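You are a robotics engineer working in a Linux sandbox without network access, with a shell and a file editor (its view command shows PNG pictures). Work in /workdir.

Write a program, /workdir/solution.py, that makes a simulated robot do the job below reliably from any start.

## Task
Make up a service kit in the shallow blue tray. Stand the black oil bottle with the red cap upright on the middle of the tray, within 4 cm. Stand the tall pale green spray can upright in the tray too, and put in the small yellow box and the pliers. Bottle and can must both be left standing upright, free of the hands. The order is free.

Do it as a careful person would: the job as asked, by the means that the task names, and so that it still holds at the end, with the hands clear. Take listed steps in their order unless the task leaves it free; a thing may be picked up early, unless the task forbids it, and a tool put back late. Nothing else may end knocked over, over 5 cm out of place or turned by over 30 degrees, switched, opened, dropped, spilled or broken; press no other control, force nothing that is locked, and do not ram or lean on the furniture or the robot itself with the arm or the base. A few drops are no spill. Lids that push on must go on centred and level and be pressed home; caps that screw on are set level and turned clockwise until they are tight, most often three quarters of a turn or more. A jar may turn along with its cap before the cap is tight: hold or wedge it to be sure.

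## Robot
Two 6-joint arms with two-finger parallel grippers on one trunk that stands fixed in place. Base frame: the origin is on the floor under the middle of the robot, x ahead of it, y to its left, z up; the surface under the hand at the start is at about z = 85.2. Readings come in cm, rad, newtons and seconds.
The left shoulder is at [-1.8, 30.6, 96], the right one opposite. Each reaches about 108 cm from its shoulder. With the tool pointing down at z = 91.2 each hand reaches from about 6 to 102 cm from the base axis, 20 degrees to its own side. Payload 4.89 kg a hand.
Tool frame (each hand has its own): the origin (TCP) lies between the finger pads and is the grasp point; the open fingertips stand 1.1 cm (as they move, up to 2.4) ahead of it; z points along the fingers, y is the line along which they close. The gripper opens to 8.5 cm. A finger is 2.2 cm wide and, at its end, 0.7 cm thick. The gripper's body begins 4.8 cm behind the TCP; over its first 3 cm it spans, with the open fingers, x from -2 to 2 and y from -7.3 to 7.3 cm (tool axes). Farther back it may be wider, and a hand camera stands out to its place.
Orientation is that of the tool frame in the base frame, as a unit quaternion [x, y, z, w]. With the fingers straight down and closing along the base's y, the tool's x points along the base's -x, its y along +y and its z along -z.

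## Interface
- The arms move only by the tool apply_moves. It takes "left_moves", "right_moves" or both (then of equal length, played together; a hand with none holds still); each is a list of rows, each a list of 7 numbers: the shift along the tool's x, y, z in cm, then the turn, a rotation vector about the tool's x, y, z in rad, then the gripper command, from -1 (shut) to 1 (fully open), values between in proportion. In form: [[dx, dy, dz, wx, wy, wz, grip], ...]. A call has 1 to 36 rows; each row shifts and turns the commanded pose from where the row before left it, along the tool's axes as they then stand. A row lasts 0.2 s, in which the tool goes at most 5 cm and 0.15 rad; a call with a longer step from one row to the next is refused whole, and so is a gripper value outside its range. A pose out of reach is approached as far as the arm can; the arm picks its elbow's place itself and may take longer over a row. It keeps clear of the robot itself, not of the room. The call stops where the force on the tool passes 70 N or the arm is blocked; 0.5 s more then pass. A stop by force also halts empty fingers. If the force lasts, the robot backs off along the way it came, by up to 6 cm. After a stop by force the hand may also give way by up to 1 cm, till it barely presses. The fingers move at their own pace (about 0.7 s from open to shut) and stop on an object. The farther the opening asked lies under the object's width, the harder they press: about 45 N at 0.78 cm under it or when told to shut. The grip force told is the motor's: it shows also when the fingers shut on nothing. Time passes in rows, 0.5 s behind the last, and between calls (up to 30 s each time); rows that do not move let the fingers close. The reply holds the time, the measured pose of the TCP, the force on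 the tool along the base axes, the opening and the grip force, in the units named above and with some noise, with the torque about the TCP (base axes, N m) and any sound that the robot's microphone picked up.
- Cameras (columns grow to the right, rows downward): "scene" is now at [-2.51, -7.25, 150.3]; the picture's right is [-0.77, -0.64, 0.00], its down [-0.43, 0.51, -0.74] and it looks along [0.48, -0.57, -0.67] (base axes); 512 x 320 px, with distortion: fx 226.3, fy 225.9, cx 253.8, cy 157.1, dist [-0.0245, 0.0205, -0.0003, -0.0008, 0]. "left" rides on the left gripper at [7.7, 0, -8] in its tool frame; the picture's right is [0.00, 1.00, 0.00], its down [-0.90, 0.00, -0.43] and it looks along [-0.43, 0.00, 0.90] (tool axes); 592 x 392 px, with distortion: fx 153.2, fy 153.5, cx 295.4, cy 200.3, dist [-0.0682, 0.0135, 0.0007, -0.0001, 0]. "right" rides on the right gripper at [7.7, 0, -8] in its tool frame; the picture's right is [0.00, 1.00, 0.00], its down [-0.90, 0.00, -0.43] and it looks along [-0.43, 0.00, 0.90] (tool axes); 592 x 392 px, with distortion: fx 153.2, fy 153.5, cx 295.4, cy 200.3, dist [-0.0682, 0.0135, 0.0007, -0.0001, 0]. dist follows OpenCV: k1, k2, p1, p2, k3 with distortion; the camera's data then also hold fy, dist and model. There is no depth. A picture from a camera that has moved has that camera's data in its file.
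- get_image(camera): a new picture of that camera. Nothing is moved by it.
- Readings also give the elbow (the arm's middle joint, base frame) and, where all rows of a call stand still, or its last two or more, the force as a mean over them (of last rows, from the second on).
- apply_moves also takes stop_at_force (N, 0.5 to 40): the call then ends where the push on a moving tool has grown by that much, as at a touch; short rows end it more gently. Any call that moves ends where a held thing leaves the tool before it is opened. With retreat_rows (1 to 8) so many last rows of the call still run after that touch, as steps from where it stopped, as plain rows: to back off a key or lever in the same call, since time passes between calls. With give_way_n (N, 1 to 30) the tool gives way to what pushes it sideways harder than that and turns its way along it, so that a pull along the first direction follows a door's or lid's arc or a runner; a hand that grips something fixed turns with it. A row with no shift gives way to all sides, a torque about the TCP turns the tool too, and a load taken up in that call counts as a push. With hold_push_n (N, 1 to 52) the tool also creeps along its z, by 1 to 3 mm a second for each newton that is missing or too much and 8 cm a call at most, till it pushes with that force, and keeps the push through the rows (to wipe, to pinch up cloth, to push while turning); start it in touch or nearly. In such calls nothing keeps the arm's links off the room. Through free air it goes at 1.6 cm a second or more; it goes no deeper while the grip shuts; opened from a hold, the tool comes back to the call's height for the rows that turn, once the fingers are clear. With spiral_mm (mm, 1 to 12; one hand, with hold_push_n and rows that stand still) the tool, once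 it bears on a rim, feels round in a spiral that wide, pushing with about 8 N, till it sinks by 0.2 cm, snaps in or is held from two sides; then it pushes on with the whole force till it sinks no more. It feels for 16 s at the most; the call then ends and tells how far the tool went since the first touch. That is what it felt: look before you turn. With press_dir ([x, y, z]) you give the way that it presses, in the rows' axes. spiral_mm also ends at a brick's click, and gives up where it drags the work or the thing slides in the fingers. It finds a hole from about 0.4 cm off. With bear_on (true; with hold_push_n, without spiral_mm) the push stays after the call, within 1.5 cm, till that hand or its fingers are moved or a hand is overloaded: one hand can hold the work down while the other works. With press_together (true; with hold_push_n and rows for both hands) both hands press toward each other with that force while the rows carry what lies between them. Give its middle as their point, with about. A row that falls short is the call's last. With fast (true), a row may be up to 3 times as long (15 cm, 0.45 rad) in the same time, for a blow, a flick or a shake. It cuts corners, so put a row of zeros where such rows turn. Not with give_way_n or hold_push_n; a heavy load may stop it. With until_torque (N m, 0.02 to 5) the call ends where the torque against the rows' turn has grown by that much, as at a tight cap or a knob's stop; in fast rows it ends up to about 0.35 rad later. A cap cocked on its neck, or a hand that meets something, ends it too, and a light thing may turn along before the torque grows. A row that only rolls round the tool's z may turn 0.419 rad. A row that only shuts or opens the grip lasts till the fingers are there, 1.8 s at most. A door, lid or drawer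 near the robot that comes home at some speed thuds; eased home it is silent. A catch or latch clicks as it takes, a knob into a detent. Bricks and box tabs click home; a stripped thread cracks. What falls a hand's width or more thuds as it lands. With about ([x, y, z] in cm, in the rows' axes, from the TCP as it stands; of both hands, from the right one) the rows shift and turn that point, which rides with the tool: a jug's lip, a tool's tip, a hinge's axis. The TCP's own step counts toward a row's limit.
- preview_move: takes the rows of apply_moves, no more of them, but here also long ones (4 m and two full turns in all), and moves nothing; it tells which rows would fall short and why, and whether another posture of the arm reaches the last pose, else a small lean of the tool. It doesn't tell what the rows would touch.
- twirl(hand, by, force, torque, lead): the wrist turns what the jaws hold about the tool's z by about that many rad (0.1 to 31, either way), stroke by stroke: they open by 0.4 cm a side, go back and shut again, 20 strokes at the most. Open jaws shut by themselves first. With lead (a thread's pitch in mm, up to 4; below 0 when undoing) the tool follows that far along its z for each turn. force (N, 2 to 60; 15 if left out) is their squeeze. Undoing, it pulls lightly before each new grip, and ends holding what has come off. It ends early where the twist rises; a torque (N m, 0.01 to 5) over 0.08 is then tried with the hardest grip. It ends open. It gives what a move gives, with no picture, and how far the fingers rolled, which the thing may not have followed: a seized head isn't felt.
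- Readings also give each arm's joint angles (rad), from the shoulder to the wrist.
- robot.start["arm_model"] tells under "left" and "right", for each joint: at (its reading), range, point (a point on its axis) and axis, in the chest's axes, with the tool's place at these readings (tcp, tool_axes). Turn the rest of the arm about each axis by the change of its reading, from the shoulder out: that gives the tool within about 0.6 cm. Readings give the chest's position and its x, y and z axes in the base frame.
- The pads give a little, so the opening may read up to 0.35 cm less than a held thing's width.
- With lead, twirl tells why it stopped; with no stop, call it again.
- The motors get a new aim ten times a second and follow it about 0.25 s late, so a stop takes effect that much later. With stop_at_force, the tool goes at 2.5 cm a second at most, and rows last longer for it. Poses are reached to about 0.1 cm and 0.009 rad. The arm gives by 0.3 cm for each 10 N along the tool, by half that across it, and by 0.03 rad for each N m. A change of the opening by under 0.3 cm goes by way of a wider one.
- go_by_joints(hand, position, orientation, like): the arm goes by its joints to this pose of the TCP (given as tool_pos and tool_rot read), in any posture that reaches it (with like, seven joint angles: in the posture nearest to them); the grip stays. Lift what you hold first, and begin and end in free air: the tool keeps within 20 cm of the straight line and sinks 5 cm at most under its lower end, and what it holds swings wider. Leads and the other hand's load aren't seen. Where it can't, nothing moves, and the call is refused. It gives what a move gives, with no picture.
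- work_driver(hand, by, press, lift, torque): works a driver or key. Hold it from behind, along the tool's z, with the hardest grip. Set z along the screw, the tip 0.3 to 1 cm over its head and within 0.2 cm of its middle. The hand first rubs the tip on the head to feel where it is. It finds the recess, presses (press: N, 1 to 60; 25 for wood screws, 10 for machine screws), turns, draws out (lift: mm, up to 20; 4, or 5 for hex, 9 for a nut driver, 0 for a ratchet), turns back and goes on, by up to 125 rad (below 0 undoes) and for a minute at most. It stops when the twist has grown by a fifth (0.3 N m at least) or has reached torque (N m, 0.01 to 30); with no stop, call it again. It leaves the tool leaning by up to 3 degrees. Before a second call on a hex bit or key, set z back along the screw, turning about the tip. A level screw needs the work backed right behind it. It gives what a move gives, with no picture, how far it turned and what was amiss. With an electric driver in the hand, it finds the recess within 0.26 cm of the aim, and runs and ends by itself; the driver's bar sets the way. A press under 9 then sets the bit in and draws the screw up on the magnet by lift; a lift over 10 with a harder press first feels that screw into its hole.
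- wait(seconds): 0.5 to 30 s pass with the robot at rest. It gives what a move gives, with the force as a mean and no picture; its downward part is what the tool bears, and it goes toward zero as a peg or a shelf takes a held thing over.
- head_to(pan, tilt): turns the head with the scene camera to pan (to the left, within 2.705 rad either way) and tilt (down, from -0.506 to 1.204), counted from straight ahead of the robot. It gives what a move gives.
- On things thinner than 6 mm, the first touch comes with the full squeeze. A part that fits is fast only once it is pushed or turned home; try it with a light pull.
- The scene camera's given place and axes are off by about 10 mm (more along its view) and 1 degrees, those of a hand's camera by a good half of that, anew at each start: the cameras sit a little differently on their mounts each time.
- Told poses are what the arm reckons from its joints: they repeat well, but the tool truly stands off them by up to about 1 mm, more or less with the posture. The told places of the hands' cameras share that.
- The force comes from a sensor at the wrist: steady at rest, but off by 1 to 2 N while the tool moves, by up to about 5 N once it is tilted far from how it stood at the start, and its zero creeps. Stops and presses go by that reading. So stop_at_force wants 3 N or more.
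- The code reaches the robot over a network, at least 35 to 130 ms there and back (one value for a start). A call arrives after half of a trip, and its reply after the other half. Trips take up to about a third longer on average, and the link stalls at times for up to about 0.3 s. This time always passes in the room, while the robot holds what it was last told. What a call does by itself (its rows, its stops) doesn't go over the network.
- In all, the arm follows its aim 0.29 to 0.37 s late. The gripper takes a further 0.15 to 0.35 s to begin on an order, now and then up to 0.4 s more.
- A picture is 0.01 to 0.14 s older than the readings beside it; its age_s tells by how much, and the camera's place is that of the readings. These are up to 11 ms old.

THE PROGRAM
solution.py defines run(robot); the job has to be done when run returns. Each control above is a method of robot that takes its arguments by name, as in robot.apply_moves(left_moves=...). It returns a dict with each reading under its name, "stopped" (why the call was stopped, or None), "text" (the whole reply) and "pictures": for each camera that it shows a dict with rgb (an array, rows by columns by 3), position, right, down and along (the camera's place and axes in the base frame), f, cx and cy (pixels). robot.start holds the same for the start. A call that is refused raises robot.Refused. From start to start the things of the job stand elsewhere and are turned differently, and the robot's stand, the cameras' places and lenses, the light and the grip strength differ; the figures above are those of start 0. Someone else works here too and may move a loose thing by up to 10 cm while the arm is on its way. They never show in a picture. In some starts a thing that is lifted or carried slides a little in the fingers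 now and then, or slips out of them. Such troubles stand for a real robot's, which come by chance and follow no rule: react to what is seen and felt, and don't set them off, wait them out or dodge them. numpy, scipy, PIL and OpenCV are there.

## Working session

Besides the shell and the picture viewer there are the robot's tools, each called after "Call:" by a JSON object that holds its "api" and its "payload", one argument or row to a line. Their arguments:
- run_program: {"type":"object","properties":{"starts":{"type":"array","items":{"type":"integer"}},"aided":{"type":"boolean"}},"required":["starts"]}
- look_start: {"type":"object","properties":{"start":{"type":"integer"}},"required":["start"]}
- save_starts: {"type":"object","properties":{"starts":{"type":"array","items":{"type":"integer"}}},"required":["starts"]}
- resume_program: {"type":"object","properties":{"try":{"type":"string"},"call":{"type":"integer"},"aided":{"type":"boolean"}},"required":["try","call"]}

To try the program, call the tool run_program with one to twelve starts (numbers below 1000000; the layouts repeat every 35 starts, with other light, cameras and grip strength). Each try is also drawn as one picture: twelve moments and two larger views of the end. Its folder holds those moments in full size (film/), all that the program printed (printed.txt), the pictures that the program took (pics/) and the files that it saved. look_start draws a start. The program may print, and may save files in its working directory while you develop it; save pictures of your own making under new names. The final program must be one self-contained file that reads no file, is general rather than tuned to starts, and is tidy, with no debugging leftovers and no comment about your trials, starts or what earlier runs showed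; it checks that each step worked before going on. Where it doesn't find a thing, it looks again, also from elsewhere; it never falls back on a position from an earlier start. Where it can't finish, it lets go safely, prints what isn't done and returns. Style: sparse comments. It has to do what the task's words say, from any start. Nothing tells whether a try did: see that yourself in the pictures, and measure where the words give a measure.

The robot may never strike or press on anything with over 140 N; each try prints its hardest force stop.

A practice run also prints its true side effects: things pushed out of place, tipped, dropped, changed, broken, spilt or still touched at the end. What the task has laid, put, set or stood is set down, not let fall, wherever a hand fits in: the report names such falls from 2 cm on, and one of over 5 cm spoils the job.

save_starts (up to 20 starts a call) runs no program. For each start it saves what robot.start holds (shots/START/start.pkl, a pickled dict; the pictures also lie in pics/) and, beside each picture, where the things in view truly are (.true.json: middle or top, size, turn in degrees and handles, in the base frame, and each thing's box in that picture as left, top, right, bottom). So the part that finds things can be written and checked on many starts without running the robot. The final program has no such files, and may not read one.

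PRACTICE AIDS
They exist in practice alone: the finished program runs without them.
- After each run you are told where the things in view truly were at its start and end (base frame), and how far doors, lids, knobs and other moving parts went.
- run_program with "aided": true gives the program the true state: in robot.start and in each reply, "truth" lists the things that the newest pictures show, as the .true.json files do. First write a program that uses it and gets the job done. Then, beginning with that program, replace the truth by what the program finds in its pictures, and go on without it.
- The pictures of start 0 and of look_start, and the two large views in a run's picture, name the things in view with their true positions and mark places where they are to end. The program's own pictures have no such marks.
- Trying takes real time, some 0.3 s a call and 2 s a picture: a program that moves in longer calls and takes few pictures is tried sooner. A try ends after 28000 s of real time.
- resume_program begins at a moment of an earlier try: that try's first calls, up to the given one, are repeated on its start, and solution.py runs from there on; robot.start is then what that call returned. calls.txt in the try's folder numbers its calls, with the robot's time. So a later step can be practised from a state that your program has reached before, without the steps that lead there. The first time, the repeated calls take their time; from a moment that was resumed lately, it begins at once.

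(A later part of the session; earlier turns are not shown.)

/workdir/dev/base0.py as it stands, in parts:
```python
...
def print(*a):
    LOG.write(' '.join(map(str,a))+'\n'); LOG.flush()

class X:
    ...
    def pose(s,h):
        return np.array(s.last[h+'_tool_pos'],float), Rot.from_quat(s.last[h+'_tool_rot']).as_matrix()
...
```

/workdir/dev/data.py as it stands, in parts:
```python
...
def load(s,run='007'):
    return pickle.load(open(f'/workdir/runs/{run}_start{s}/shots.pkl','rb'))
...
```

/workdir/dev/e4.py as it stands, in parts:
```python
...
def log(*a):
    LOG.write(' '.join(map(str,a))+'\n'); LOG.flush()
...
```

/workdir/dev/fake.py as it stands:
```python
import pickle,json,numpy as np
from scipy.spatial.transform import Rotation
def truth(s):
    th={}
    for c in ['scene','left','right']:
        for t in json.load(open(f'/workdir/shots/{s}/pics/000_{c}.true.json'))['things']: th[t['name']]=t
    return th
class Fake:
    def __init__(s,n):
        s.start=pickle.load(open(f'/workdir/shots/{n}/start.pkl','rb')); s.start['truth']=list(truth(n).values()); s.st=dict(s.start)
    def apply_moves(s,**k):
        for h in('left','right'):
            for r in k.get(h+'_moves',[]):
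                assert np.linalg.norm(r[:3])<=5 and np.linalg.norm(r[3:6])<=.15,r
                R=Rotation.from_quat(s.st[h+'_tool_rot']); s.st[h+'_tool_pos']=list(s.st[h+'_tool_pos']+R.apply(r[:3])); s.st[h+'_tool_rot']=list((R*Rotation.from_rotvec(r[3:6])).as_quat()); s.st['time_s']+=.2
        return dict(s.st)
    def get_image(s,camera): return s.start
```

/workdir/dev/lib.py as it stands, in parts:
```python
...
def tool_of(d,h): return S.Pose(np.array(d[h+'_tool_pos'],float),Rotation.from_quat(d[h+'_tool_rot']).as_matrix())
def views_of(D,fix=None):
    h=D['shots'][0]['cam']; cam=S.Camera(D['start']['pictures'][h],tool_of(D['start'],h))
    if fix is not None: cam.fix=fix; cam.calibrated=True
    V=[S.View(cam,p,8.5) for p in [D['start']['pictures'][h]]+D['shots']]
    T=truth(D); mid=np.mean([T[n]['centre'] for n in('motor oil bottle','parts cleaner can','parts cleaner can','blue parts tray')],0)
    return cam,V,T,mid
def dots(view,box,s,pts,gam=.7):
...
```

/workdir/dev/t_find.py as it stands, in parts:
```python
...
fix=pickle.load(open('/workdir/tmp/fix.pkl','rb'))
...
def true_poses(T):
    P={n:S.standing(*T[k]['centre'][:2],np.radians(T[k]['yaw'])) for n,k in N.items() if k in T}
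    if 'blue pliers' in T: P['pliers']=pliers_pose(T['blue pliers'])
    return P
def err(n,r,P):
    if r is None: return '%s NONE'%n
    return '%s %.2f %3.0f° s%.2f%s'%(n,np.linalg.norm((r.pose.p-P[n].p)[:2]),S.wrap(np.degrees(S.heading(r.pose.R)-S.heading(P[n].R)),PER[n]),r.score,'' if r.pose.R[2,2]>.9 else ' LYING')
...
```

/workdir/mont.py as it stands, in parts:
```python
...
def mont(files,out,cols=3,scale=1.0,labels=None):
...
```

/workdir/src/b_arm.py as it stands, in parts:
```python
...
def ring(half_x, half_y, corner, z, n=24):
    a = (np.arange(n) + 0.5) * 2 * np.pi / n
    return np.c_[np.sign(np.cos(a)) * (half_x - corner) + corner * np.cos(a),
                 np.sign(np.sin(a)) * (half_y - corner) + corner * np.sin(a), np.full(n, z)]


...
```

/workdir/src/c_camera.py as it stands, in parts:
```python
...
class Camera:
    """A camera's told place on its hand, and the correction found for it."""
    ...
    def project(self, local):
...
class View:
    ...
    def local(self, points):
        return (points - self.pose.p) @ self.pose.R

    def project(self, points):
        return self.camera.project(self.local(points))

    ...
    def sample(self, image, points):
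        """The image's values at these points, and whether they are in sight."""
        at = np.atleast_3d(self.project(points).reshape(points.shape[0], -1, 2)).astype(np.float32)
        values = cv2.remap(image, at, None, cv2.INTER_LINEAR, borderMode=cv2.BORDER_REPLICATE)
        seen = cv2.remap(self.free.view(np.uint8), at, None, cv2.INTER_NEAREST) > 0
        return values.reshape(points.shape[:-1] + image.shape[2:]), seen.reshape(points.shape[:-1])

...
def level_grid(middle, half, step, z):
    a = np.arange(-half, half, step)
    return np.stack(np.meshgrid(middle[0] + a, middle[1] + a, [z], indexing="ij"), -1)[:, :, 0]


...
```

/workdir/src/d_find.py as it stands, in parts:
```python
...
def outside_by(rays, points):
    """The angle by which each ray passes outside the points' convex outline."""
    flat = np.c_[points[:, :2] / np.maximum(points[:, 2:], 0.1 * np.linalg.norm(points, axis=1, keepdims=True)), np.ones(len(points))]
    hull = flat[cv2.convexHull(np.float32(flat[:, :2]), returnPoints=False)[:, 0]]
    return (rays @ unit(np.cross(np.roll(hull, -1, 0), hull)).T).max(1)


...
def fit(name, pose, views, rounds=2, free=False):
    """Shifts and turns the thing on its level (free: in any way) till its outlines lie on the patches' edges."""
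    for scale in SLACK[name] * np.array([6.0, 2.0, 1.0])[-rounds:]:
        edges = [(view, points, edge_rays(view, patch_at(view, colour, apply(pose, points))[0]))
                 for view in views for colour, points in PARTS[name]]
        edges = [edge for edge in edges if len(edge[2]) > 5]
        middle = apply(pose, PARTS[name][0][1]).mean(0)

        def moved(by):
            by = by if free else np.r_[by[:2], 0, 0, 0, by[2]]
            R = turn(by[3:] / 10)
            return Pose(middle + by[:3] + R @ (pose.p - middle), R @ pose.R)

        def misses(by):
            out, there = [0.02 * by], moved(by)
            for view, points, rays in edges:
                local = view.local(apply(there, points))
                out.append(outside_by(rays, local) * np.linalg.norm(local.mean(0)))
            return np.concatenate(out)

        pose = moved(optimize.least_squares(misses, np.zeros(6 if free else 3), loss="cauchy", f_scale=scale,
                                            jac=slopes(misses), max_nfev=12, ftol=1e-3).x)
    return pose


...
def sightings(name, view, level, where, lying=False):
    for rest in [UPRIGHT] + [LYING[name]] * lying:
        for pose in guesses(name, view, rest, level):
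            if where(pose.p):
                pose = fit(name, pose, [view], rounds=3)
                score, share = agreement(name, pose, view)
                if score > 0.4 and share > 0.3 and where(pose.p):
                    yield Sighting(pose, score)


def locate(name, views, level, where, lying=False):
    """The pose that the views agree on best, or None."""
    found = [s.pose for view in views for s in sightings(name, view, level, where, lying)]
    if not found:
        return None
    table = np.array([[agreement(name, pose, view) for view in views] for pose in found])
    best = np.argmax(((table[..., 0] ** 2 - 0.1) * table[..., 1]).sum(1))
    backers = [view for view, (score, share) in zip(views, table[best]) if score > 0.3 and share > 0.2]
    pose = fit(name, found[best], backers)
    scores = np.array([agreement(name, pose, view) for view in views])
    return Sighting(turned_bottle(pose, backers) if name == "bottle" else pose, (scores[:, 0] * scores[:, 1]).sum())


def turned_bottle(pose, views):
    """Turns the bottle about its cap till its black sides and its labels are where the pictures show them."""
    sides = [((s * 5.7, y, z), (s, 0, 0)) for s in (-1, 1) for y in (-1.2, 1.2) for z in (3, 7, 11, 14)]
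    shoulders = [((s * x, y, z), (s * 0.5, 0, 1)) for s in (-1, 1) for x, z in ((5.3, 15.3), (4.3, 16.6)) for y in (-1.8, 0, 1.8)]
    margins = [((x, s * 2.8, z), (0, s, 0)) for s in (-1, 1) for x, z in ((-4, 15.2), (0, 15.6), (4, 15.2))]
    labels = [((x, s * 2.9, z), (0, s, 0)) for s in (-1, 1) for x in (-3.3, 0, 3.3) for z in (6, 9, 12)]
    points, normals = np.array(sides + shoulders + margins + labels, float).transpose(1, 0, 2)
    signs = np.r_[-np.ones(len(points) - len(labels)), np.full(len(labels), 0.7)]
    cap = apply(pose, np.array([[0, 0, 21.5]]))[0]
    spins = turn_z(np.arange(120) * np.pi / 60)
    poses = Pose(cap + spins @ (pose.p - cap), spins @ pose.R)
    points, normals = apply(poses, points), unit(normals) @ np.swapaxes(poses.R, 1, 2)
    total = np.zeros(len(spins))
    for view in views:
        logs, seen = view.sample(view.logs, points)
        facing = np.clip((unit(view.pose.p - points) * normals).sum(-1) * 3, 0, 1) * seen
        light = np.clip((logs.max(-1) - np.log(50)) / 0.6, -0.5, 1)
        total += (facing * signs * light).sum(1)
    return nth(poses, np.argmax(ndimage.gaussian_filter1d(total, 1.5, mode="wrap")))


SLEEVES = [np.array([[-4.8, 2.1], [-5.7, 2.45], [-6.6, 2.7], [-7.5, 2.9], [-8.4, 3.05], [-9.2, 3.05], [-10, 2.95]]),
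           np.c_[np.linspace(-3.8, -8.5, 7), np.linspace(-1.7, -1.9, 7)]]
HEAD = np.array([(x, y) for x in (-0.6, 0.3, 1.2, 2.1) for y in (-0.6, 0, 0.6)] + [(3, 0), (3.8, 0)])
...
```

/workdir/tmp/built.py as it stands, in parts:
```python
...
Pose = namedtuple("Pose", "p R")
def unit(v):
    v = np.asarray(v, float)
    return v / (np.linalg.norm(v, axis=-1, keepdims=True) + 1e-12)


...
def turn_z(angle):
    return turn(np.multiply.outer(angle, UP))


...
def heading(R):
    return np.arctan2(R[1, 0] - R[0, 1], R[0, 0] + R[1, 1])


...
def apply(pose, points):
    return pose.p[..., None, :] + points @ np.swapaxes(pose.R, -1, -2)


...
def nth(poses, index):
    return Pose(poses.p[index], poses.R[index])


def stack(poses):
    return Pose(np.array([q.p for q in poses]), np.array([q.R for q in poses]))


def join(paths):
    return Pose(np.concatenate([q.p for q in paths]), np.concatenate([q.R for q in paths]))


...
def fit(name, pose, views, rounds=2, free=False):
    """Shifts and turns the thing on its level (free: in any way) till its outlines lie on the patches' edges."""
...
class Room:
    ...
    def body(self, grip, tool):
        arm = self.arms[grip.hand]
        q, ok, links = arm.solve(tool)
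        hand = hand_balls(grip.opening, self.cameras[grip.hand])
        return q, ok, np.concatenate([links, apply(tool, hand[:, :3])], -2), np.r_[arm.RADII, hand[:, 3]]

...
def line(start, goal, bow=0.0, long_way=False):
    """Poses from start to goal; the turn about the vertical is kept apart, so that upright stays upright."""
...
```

```bash
cd /workdir && sed -i 's/for rest in \[UPRIGHT\] + \[LYING\[name\]\] \* lying:/for rest in (UPRIGHT, LYING[name]) if lying and name in LYING else (UPRIGHT,):/' src/d_find.py && cd dev && python t_find.py
```

```text
1 tray 0.64  -0° s5.94 0.9s | bottle 0.19   7° s3.51 0.2s | can 0.40  -0° s3.07 1.4s | box 0.14   6° s2.75 0.4s | pliers 0.06   0° s1.38 1.0s
4 tray 0.63  -0° s6.33 1.0s | bottle 0.08  13° s3.79 0.4s | can 0.25  -0° s3.90 1.4s | box 0.05   3° s3.38 0.5s | pliers 0.22   1° s1.44 0.9s
6 tray 0.41  -1° s5.92 1.0s | bottle 0.21 -10° s3.22 0.4s | can 0.24   0° s3.55 1.1s | box 0.38   7° s1.32 0.3s | pliers 0.28  -1° s1.44 0.8s
9 tray 0.44   0° s6.68 0.9s | bottle 0.16   3° s4.63 0.4s | can 0.04  -0° s3.26 1.3s | box 0.08  10° s2.06 0.4s | pliers 0.33   2° s1.31 0.9s
10 tray 0.65   0° s6.79 1.0s | bottle 0.22   5° s3.29 0.5s | can 0.21  -0° s2.82 1.2s | box 0.20  19° s4.91 0.6s | pliers 0.20   2° s1.56 0.9s
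13 tray 0.46  -0° s6.30 1.0s | bottle 0.12 -41° s2.28 0.5s | can 0.09  -0° s2.84 1.5s | box 0.08  -7° s3.90 0.6s | pliers 0.30  -0° s1.49 0.9s
15 tray 0.41   1° s5.57 1.0s | bottle 0.23  -7° s1.26 0.2s | can 0.09  -0° s3.81 1.0s | box 0.22   2° s3.52 0.6s | pliers 0.02   1° s1.88 0.9s
21 tray 0.49   1° s5.00 0.9s | bottle 0.02 -86° s4.17 0.4s | can 0.01  -0° s3.15 1.4s | box 0.18  -6° s4.13 0.8s | pliers 0.19  -0° s1.60 0.8s
24 tray 0.17   0° s6.08 0.8s | bottle 0.07   8° s5.02 0.3s | can 0.07   0° s3.76 1.2s | box 0.15  -2° s4.80 0.6s | pliers 0.13   2° s1.78 0.7s
28 tray 0.62   0° s5.72 1.0s | bottle 0.16 -12° s3.44 0.4s | can 0.19   0° s3.89 1.3s | box 0.19   5° s2.67 0.3s | pliers 0.33  -0° s1.72 0.8s
30 tray 0.56  -1° s3.99 0.7s | bottle 0.08   6° s2.67 0.2s | can 0.36   0° s2.68 0.8s | box 0.17   8° s2.90 0.5s | pliers 0.09   1° s1.71 0.7s
34 tray 0.57   0° s6.04 0.9s | bottle 0.20  -1° s2.84 0.3s | can 0.32  -0° s3.41 1.8s | box 0.21 -15° s2.48 0.7s | pliers 0.37  -0° s1.82 0.8s
```

```bash
cd /workdir && cat > dev/t_b.py <<'E'
from t_find import *
ims=[];lab=[]
for s in (13,21,4,28):
    D=load(s); cam,V,T,mid=views_of(D,fix[s]); P=true_poses(T)
    for v in V:
        c=v.project(P['bottle'].p+[0,0,12])
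        if not(20<c[0]<570 and -10<c[1]<330): continue
        x0=int(np.clip(c[0]-55,0,592-110)); y0=int(np.clip(c[1]-55,0,392-110))
        pts=np.concatenate([S.ring(5.85,2.9,1.2,z,16) for z in (0,15.5)])
        ims.append(dots(v,(x0,y0,x0+110,y0+110),2.5,[(S.apply(P['bottle'],pts),(0,255,0))],.6)); lab.append(s)
mont(ims,'/workdir/v/m.png',7,1,lab)
for s in SET:
    D=load(s); cam,V,T,mid=views_of(D,fix[s]); P=true_poses(T)
    r=S.fit('tray',P['tray'],V[1:]); r2=S.fit('box',P['box'],V[1:]); print(s,np.round(r.p-P['tray'].p,2),np.round(r2.p-P['box'].p,2),np.round(np.degrees(S.heading(r2.R@P['box'].R.T))))
E
cd dev && python t_b.py
```

```text
1 [ 0.05 -0.66  0.  ] [-0.08  0.25  0.  ] 4.0
4 [ 0.29 -0.6   0.  ] [ 0.1  -0.13  0.  ] -0.0
6 [-0.37 -0.49  0.  ] [-0.39  0.61  0.  ] -8.0
9 [0.32 0.37 0.  ] [-0.25  0.22  0.  ] -7.0
10 [ 0.36 -0.61  0.  ] [ 0.1  -0.25  0.  ] 8.0
13 [-0.21 -0.51  0.  ] [-0.17  0.    0.  ] -6.0
15 [-0.46 -0.09  0.  ] [-0.25 -0.3   0.  ] -4.0
21 [-0.1   0.45  0.  ] [ 0.11 -0.17  0.  ] -6.0
24 [0.09 0.19 0.  ] [0.09 0.14 0.  ] -3.0
28 [0.05 0.61 0.  ] [-0.18  0.07  0.  ] -0.0
30 [-0.05  0.59  0.  ] [0.03 0.16 0.  ] -4.0
34 [-0.08  0.57  0.  ] [-0.13  0.2   0.  ] 2.0
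```

View /workdir/v/m.png

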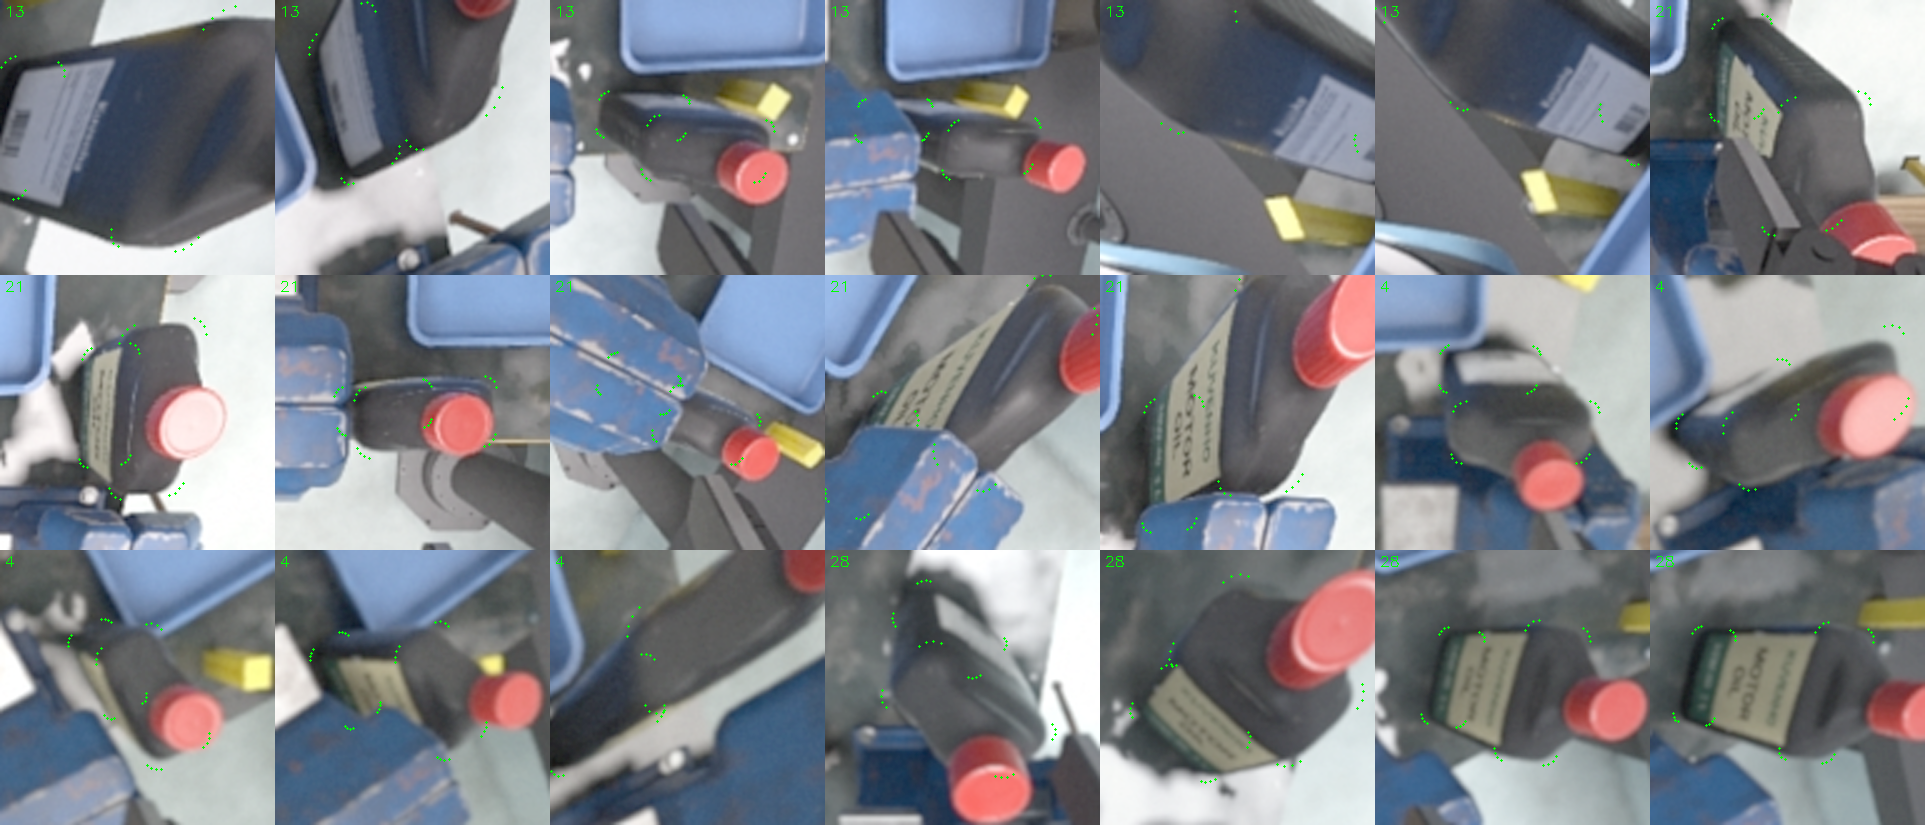

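```bash
cd /workdir && cat > dev/t_b2.py <<'E'
from t_find import *
faces={0:[],1:[],2:[]}
for s in SET:
    D=load(s); cam,V,T,mid=views_of(D,fix[s]); P=true_poses(T)['bottle']
    for v in V:
        e=S.unit(P.R.T@(v.pose.p-P.p-[0,0,9]))
        a=np.arange(-8,8,.04); b=np.arange(24,-1,-.04); X,Z=np.meshgrid(a,b)
        for k,sg in((0,1),(1,-1)):
            if e[1]*sg>.4:
                G=S.apply(P,np.stack([X,0*X+2.85*sg,Z],-1).reshape(-1,3)).reshape(*X.shape,3)
                im,seen=v.sample(v.rgb,G)
                if seen.mean()>.8: faces[k].append(im)
ims=[]
for k in(0,1):
    M=np.median(faces[k],0); print(len(faces[k]),M[int((24-14)/.04),200],M[int((24-6)/.04),130])
    im=np.ascontiguousarray((255*(M[...,::-1]/200.).clip(0,1)**.7).astype(np.uint8))
    for x in range(-8,8,2): cv2.line(im,(int((x+8)*25),0),(int((x+8)*25),700),(0,120,0),1); cv2.putText(im,str(x),(int((x+8)*25),12),0,.4,(0,0,255))
    for y in range(0,24,2): cv2.line(im,(0,int((24-y)*25)),(900,int((24-y)*25)),(0,120,0),1); cv2.putText(im,str(y),(0,int((24-y)*25)),0,.4,(0,0,255))
    ims.append(im)
mont(ims,'/workdir/v/m.png',2,1,['+y','-y'])
E
cd dev && python t_b2.py
```

```text
5 [22. 25. 40.] [106. 108. 118.]
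9 [109. 109.  84.] [51. 55. 41.]
```

View /workdir/v/m.png

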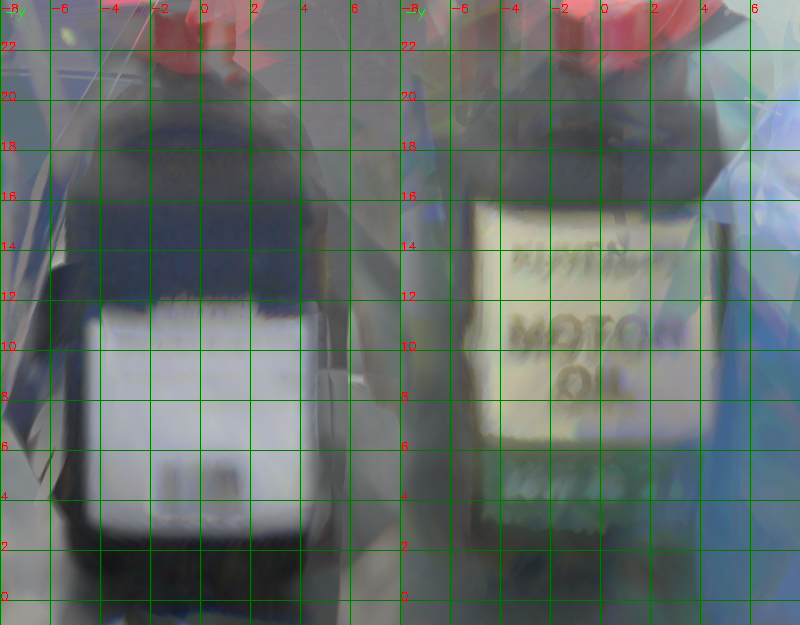

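```bash
cd /workdir && python - <<'E'
s=open('src/d_find.py').read()
a=s.index('def turned_bottle'); b=s.index('SLEEVES =')
s=s[:a]+'''def turned_bottle(pose, views):
    """Turns the bottle about its cap till its pale labels and black sides are where the pictures show them."""
    pairs = []
    for side, half, low, high in ((1, 4.5, 2.5, 11.3), (-1, 4.7, 6.2, 15.3)):
        edges = [(x, z, 0, out) for x in np.linspace(-3.6, 3.6, 5) for z, out in ((low, -1.0), (high, 1.0))]
        edges += [(s * half, z, s * 0.5, 0) for s in (-1, 1) for z in np.linspace(low + 1, high - 1, 4)]
        pairs += [[(x - dx, side * 2.7, z - dz), (x + dx, side * 2.7, z + dz), (0, side, 0)] for x, z, dx, dz in edges]
    on, off, normals = np.array(pairs).transpose(1, 0, 2)
    black = np.array([(s * x, y, z) for s in (-1, 1) for x, z in ((4.9, 15), (3.8, 17)) for y in (-1.7, 0, 1.7)])
    cap = apply(pose, np.array([[0, 0, 21.5]]))[0]
    spins = turn_z(np.arange(120) * np.pi / 60)
    poses = Pose(cap + spins @ (pose.p - cap), spins @ pose.R)
    on, off, black, normals = apply(poses, on), apply(poses, off), apply(poses, black), normals @ np.swapaxes(poses.R, 1, 2)
    total = np.zeros(len(spins))
    for view in views:
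        (pale, seen), (dark, seen_too), (body, seen_body) = (view.sample(view.logs, points) for points in (on, off, black))
        facing = np.clip((unit(view.pose.p - on) * normals).sum(-1) * 5, 0, 1) * seen * seen_too
        total += (facing * np.clip(pale[..., 0] - dark[..., 0], -0.3, 0.8)).sum(1)
        total -= (seen_body * np.clip(body.max(-1) - np.log(70), 0, 0.4)).sum(1)
    return nth(poses, np.argmax(ndimage.gaussian_filter1d(total, 1.0, mode="wrap")))


'''+s[b:]
s=s.replace('''            by = by if free else np.r_[by[:2], 0, 0, 0, by[2]]
''','''            by = by[1:] if free else np.r_[by[1:3], 0, 0, 0, by[3]]
''')
s=s.replace('''            out, there = [0.02 * by], moved(by)
''','''            out, there, blur = [0.02 * by, 0.3 * by[:1]], moved(by), 0.005 + 0.005 * by[0]
''')
s=s.replace("out.append(outside_by(rays, local) * np.linalg.norm(local.mean(0)))","out.append((outside_by(rays, local) - blur) * np.linalg.norm(local.mean(0)))")
s=s.replace("np.zeros(6 if free else 3)","np.zeros(7 if free else 4)")
s=s.replace("turned_bottle(pose, backers)","turned_bottle(pose, views)")
open('src/d_find.py','w').write(s)
E
cd dev && python t_find.py
```

```text
1 tray 0.09   0° s5.92 1.1s | bottle 0.20  -3° s3.50 0.4s | can 0.46  -0° s3.07 1.9s | box 0.20   9° s2.76 0.4s | pliers 0.06   0° s1.38 0.9s
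4 tray 0.15   0° s6.30 1.0s | bottle 0.08   0° s3.78 0.5s | can 0.25   0° s3.90 1.4s | box 0.05   4° s3.39 0.6s | pliers 0.22   1° s1.44 0.7s
6 tray 0.37  -0° s5.90 1.0s | bottle 0.20   1° s3.22 0.4s | can 0.31   0° s3.57 1.3s | box 0.20  15° s1.40 0.2s | pliers 0.28  -1° s1.44 0.6s
9 tray 0.13  -0° s6.64 0.6s | bottle 0.17  -3° s4.63 0.3s | can 0.08   0° s3.25 1.5s | box 0.04  35° s1.99 0.5s | pliers 0.33   2° s1.31 0.8s
10 tray 0.24   0° s6.77 1.1s | bottle 0.22  -1° s3.29 0.6s | can 0.21   0° s2.82 1.5s | box 0.25   6° s5.02 0.7s | pliers 0.20   2° s1.56 0.8s
13 tray 0.15   0° s6.28 1.1s | bottle 0.13   1° s2.27 0.6s | can 0.11   0° s2.84 1.8s | box 0.05  -1° s3.87 0.7s | pliers 0.30  -0° s1.49 0.8s
15 tray 0.30   0° s5.49 1.2s | bottle 0.23  -1° s1.28 0.3s | can 0.33  -0° s3.80 1.7s | box 0.22   2° s3.53 0.7s | pliers 0.02   1° s1.88 0.9s
21 tray 0.18   0° s4.94 1.4s | bottle 0.02   2° s4.16 0.6s | can 0.05  -0° s3.14 1.7s | box 0.16  -2° s4.13 0.9s | pliers 0.19  -0° s1.60 0.9s
24 tray 0.10  -0° s6.08 0.9s | bottle 0.06  -1° s5.02 0.4s | can 0.06  -0° s3.77 1.5s | box 0.15  -1° s4.80 0.7s | pliers 0.13   2° s1.78 0.8s
28 tray 0.31   0° s5.68 1.2s | bottle 0.15   0° s3.43 0.5s | can 0.27   0° s3.88 1.8s | box 0.20   4° s2.67 0.4s | pliers 0.33  -0° s1.72 0.8s
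30 tray 0.33  -0° s3.99 0.8s | bottle 0.04  -1° s2.66 0.3s | can 0.42  -0° s2.70 1.1s | box 0.17   3° s2.98 0.5s | pliers 0.09   1° s1.71 0.7s
34 tray 0.13   0° s6.02 1.1s | bottle 0.20  -1° s2.87 0.3s | can 0.31   0° s3.41 2.2s | box 0.23   2° s2.43 0.6s | pliers 0.37  -0° s1.82 0.8s
```

```bash
cd /workdir && cat > dev/t_st.py <<'E'
from t_find import *
import itertools
def sweep(views,mid,half=52,step=.5):
    heights=np.arange(-2,30.,1)
    grid=S.level_grid(mid,half,step,S.BENCH)
    vol=[]
    box=lambda a: cv2.GaussianBlur(a,(0,0),2.0)
    for h in heights:
        G=grid+[0,0,h]; L=[]
        for v in views:
            im,seen=v.sample(v.logs,G)
            seen=cv2.erode(np.uint8(seen&(S.unit(v.pose.p-G)[...,2]>.4)),np.ones((5,5)))>0
            mean=box(im); d=im-mean
            L.append((d,np.sqrt(box((d*d).sum(-1))+.0006),mean,seen))
        sc=[]
        for (a,sa,ma,fa),(b,sb,mb,fb) in itertools.combinations(L,2):
            c=box((a*b).sum(-1))/(sa*sb)-np.clip(np.abs(ma-mb).sum(-1)/3-.15,0,1)
            sc.append(np.where(fa&fb,c,0))
        sc=np.sort(np.array(sc),0)[-6:].mean(0); vol.append(sc)
    return grid,heights,np.array(vol)
if __name__=='__main__':
    ims=[];lab=[]
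    for s in (1,4,9,15,28,24):
        D=load(s); cam,V,T,mid=views_of(D,fix[s]); t=time.time()
        grid,H,vol=sweep(V,mid); print(time.time()-t)
        h=H[vol.argmax(0)]; c=vol.max(0)
        im=cv2.applyColorMap(np.uint8(np.clip((h+2)*8,0,255)),cv2.COLORMAP_TURBO); im[c<.55]=0
        ims+=[im[::-1,::-1]]; lab+=[s]
    mont(ims,'/workdir/v/m.png',3,3,lab)
E
cd dev && python t_st.py
```

```text
3.672125816345215
3.190150499343872
3.6853768825531006
4.50524640083313
4.111062288284302
4.548663377761841
```

View /workdir/v/m.png

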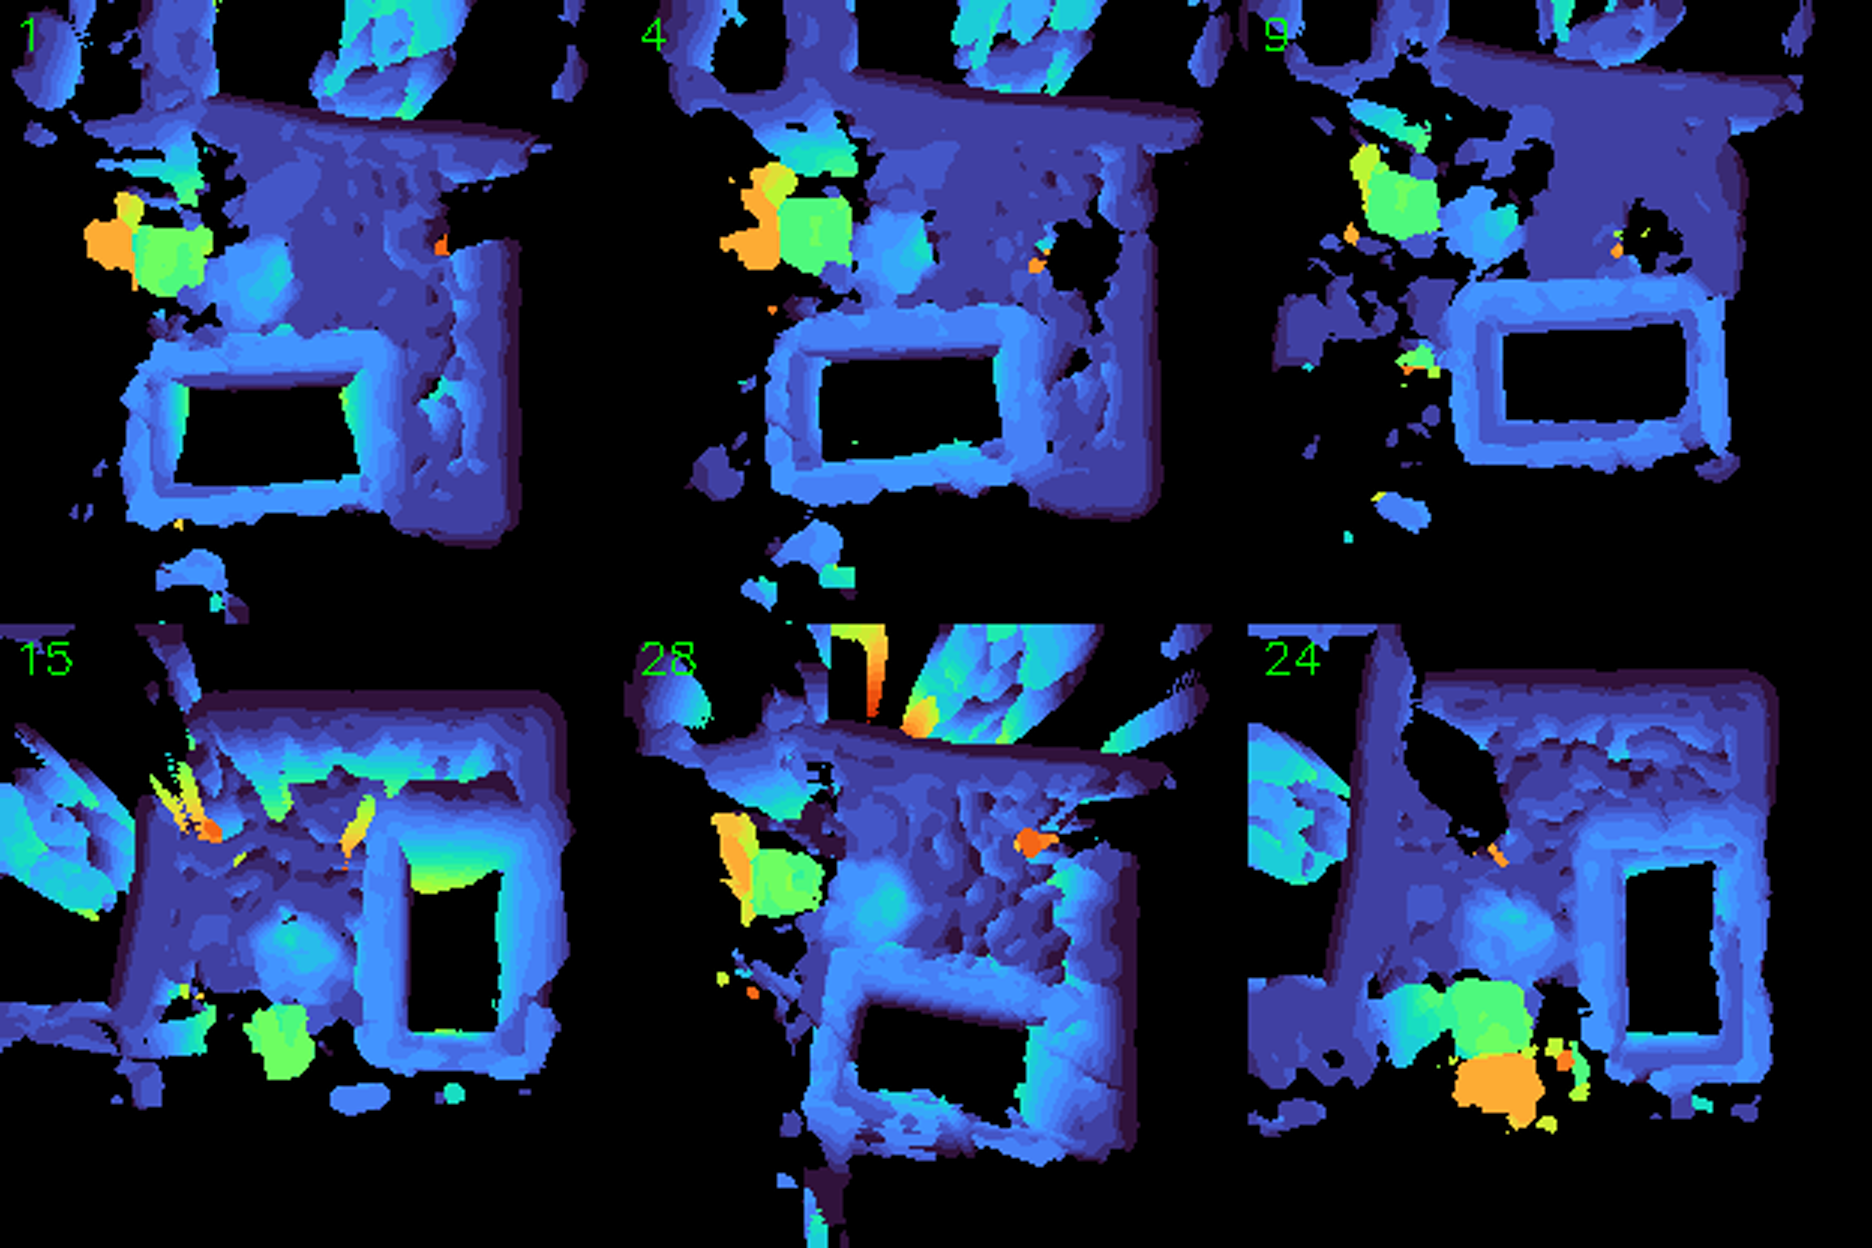

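```bash
cd /workdir && cat > dev/t_start.py <<'E'
from t_find import *
from fake import truth as tr0
for s in range(35):
    st=pickle.load(open(f'/workdir/shots/{s}/start.pkl','rb')); P=true_poses(tr0(s))
    V=[S.View(S.Camera(st['pictures']['scene']),st['pictures']['scene'])]+[S.View(S.Camera(st['pictures'][h],tool_of(st,h)),st['pictures'][h],8.5) for h in S.HANDS]
    out=[]
    for n in N:
        r=S.locate(n,V,level,lambda p:10<p[0] and np.hypot(*p[:2])<130); out.append(err(n,r,P))
    print(s,' | '.join(out),flush=True)
E
cd dev && python t_start.py
```

```text
0 tray 1.24   0° s1.91 | bottle 0.51   1° s2.00 | can 0.61  -0° s0.61 | box 0.24  -5° s2.30
1 tray 0.93   0° s1.57 | bottle 1.20 -71° s1.40 | can 0.30   0° s0.41 | box 0.35   8° s1.76
2 tray 0.65   1° s1.63 | bottle 1.42  -1° s1.87 | can 30.60   0° s0.53 | box 0.57  -6° s1.97
3 tray 0.86  -1° s2.10 | bottle 0.22  -1° s1.61 | can 8.27  -0° s0.46 | box 0.43  10° s2.33
4 tray 0.98   1° s1.75 | bottle 0.31  -3° s1.75 | can 2.57   0° s1.14 | box 1.50  -7° s1.73
5 tray 0.41   0° s1.21 | bottle 0.32  -1° s1.76 | can 20.83   0° s0.43 | box 0.24   2° s2.44
6 tray 1.37   1° s1.93 | bottle 0.68   5° s2.24 | can 2.82  -0° s0.71 | box 0.20   4° s2.40
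7 tray 0.68  -0° s1.99 | bottle 0.85  -0° s1.27 | can NONE | box 0.11   3° s1.73
8 tray 1.47  -0° s2.16 | bottle 0.92  -2° s1.65 | can 0.87  -0° s0.87 | box 0.60   8° s2.13
9 tray 0.68   1° s2.31 | bottle 1.61   0° s1.93 | can 0.57  -0° s0.52 | box 0.72   6° s1.74
10 tray 1.65  -0° s1.99 | bottle 1.06   7° s1.24 | can NONE | box 0.42  39° s1.84
11 tray 1.33   1° s2.39 | bottle 4.80  -3° s0.95 | can NONE | box 0.16  -2° s2.03
12 tray 1.25  -1° s2.32 | bottle 0.99  -2° s1.35 | can NONE | box 1.10  24° s2.11
13 tray 0.52   0° s1.83 | bottle 1.56   3° s2.13 | can 32.57  -0° s0.45 | box 1.30  11° s2.11
14 tray 0.83  -0° s2.12 | bottle 1.44  -7° s1.01 | can NONE | box 0.65   1° s1.86
15 tray 0.18   2° s1.37 | bottle 3.12  -4° s1.06 | can 6.23  -0° s0.49 | box 0.32   1° s1.96
16 tray 3.35  -0° s1.33 | bottle 1.54  -3° s1.00 | can NONE | box 0.34  -5° s1.51
17 tray 0.51  -1° s2.39 | bottle 1.41  -3° s0.95 | can NONE | box 1.54 -14° s1.46
18 tray 1.30  -0° s2.21 | bottle 1.27   2° s1.40 | can NONE | box 0.55  -2° s1.91
19 tray 0.72   3° s1.36 | bottle 1.26   6° s1.81 | can NONE | box 1.00   1° s2.13
20 tray 2.44   0° s1.99 | bottle 1.09   1° s1.78 | can 2.09   0° s0.62 | box 1.09  -2° s2.18
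21 tray 0.56  -0° s2.34 | bottle 1.36  13° s1.26 | can 1.12   0° s0.77 | box 0.44 -17° s1.36
22 tray 0.55  -1° s1.81 | bottle 0.20  -1° s1.16 | can NONE | box 0.26  -3° s1.73
23 tray 1.46   0° s2.16 | bottle 0.03   1° s0.97 | can 17.18  -0° s0.42 | box 0.05  12° s1.69
24 tray 1.09   1° s1.72 | bottle 2.63  -1° s0.84 | can NONE | box 0.77  16° s2.05
25 tray 0.72  -0° s2.34 | bottle 1.25   9° s1.31 | can 3.62   0° s0.51 | box 0.55  29° s2.13
26 tray 0.75  -3° s1.67 | bottle 2.39   5° s1.01 | can 0.62   0° s0.36 | box 1.28   1° s1.63
27 tray 2.13   0° s2.53 | bottle 0.32  -0° s1.38 | can 1.81  -0° s0.29 | box 0.85 -25° s2.09
28 tray 3.61  -0° s1.71 | bottle 0.36   3° s1.19 | can NONE | box 0.44  -1° s1.54
29 tray 0.33  -0° s2.16 | bottle 0.45  -3° s1.75 | can NONE | box 0.47  -2° s2.29
30 tray 1.12   0° s1.04 | bottle 1.34   1° s1.67 | can 1.06   0° s0.27 | box 1.43  -6° s1.92
31 tray 0.35  -0° s1.55 | bottle 1.99  -1° s1.30 | can 3.16  -0° s0.64 | box 1.09  10° s2.18
32 tray 0.46   1° s1.64 | bottle 0.53   2° s1.69 | can 0.62   0° s0.49 | box 0.23  39° s1.90
33 tray 2.01   0° s2.22 | bottle 0.13   3° s1.47 | can NONE | box 0.80  -2° s1.96
34 tray 0.52  -0° s2.22 | bottle 1.49 -68° s1.61 | can 27.70   0° s0.47 | box 0.62  20° s1.97
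```

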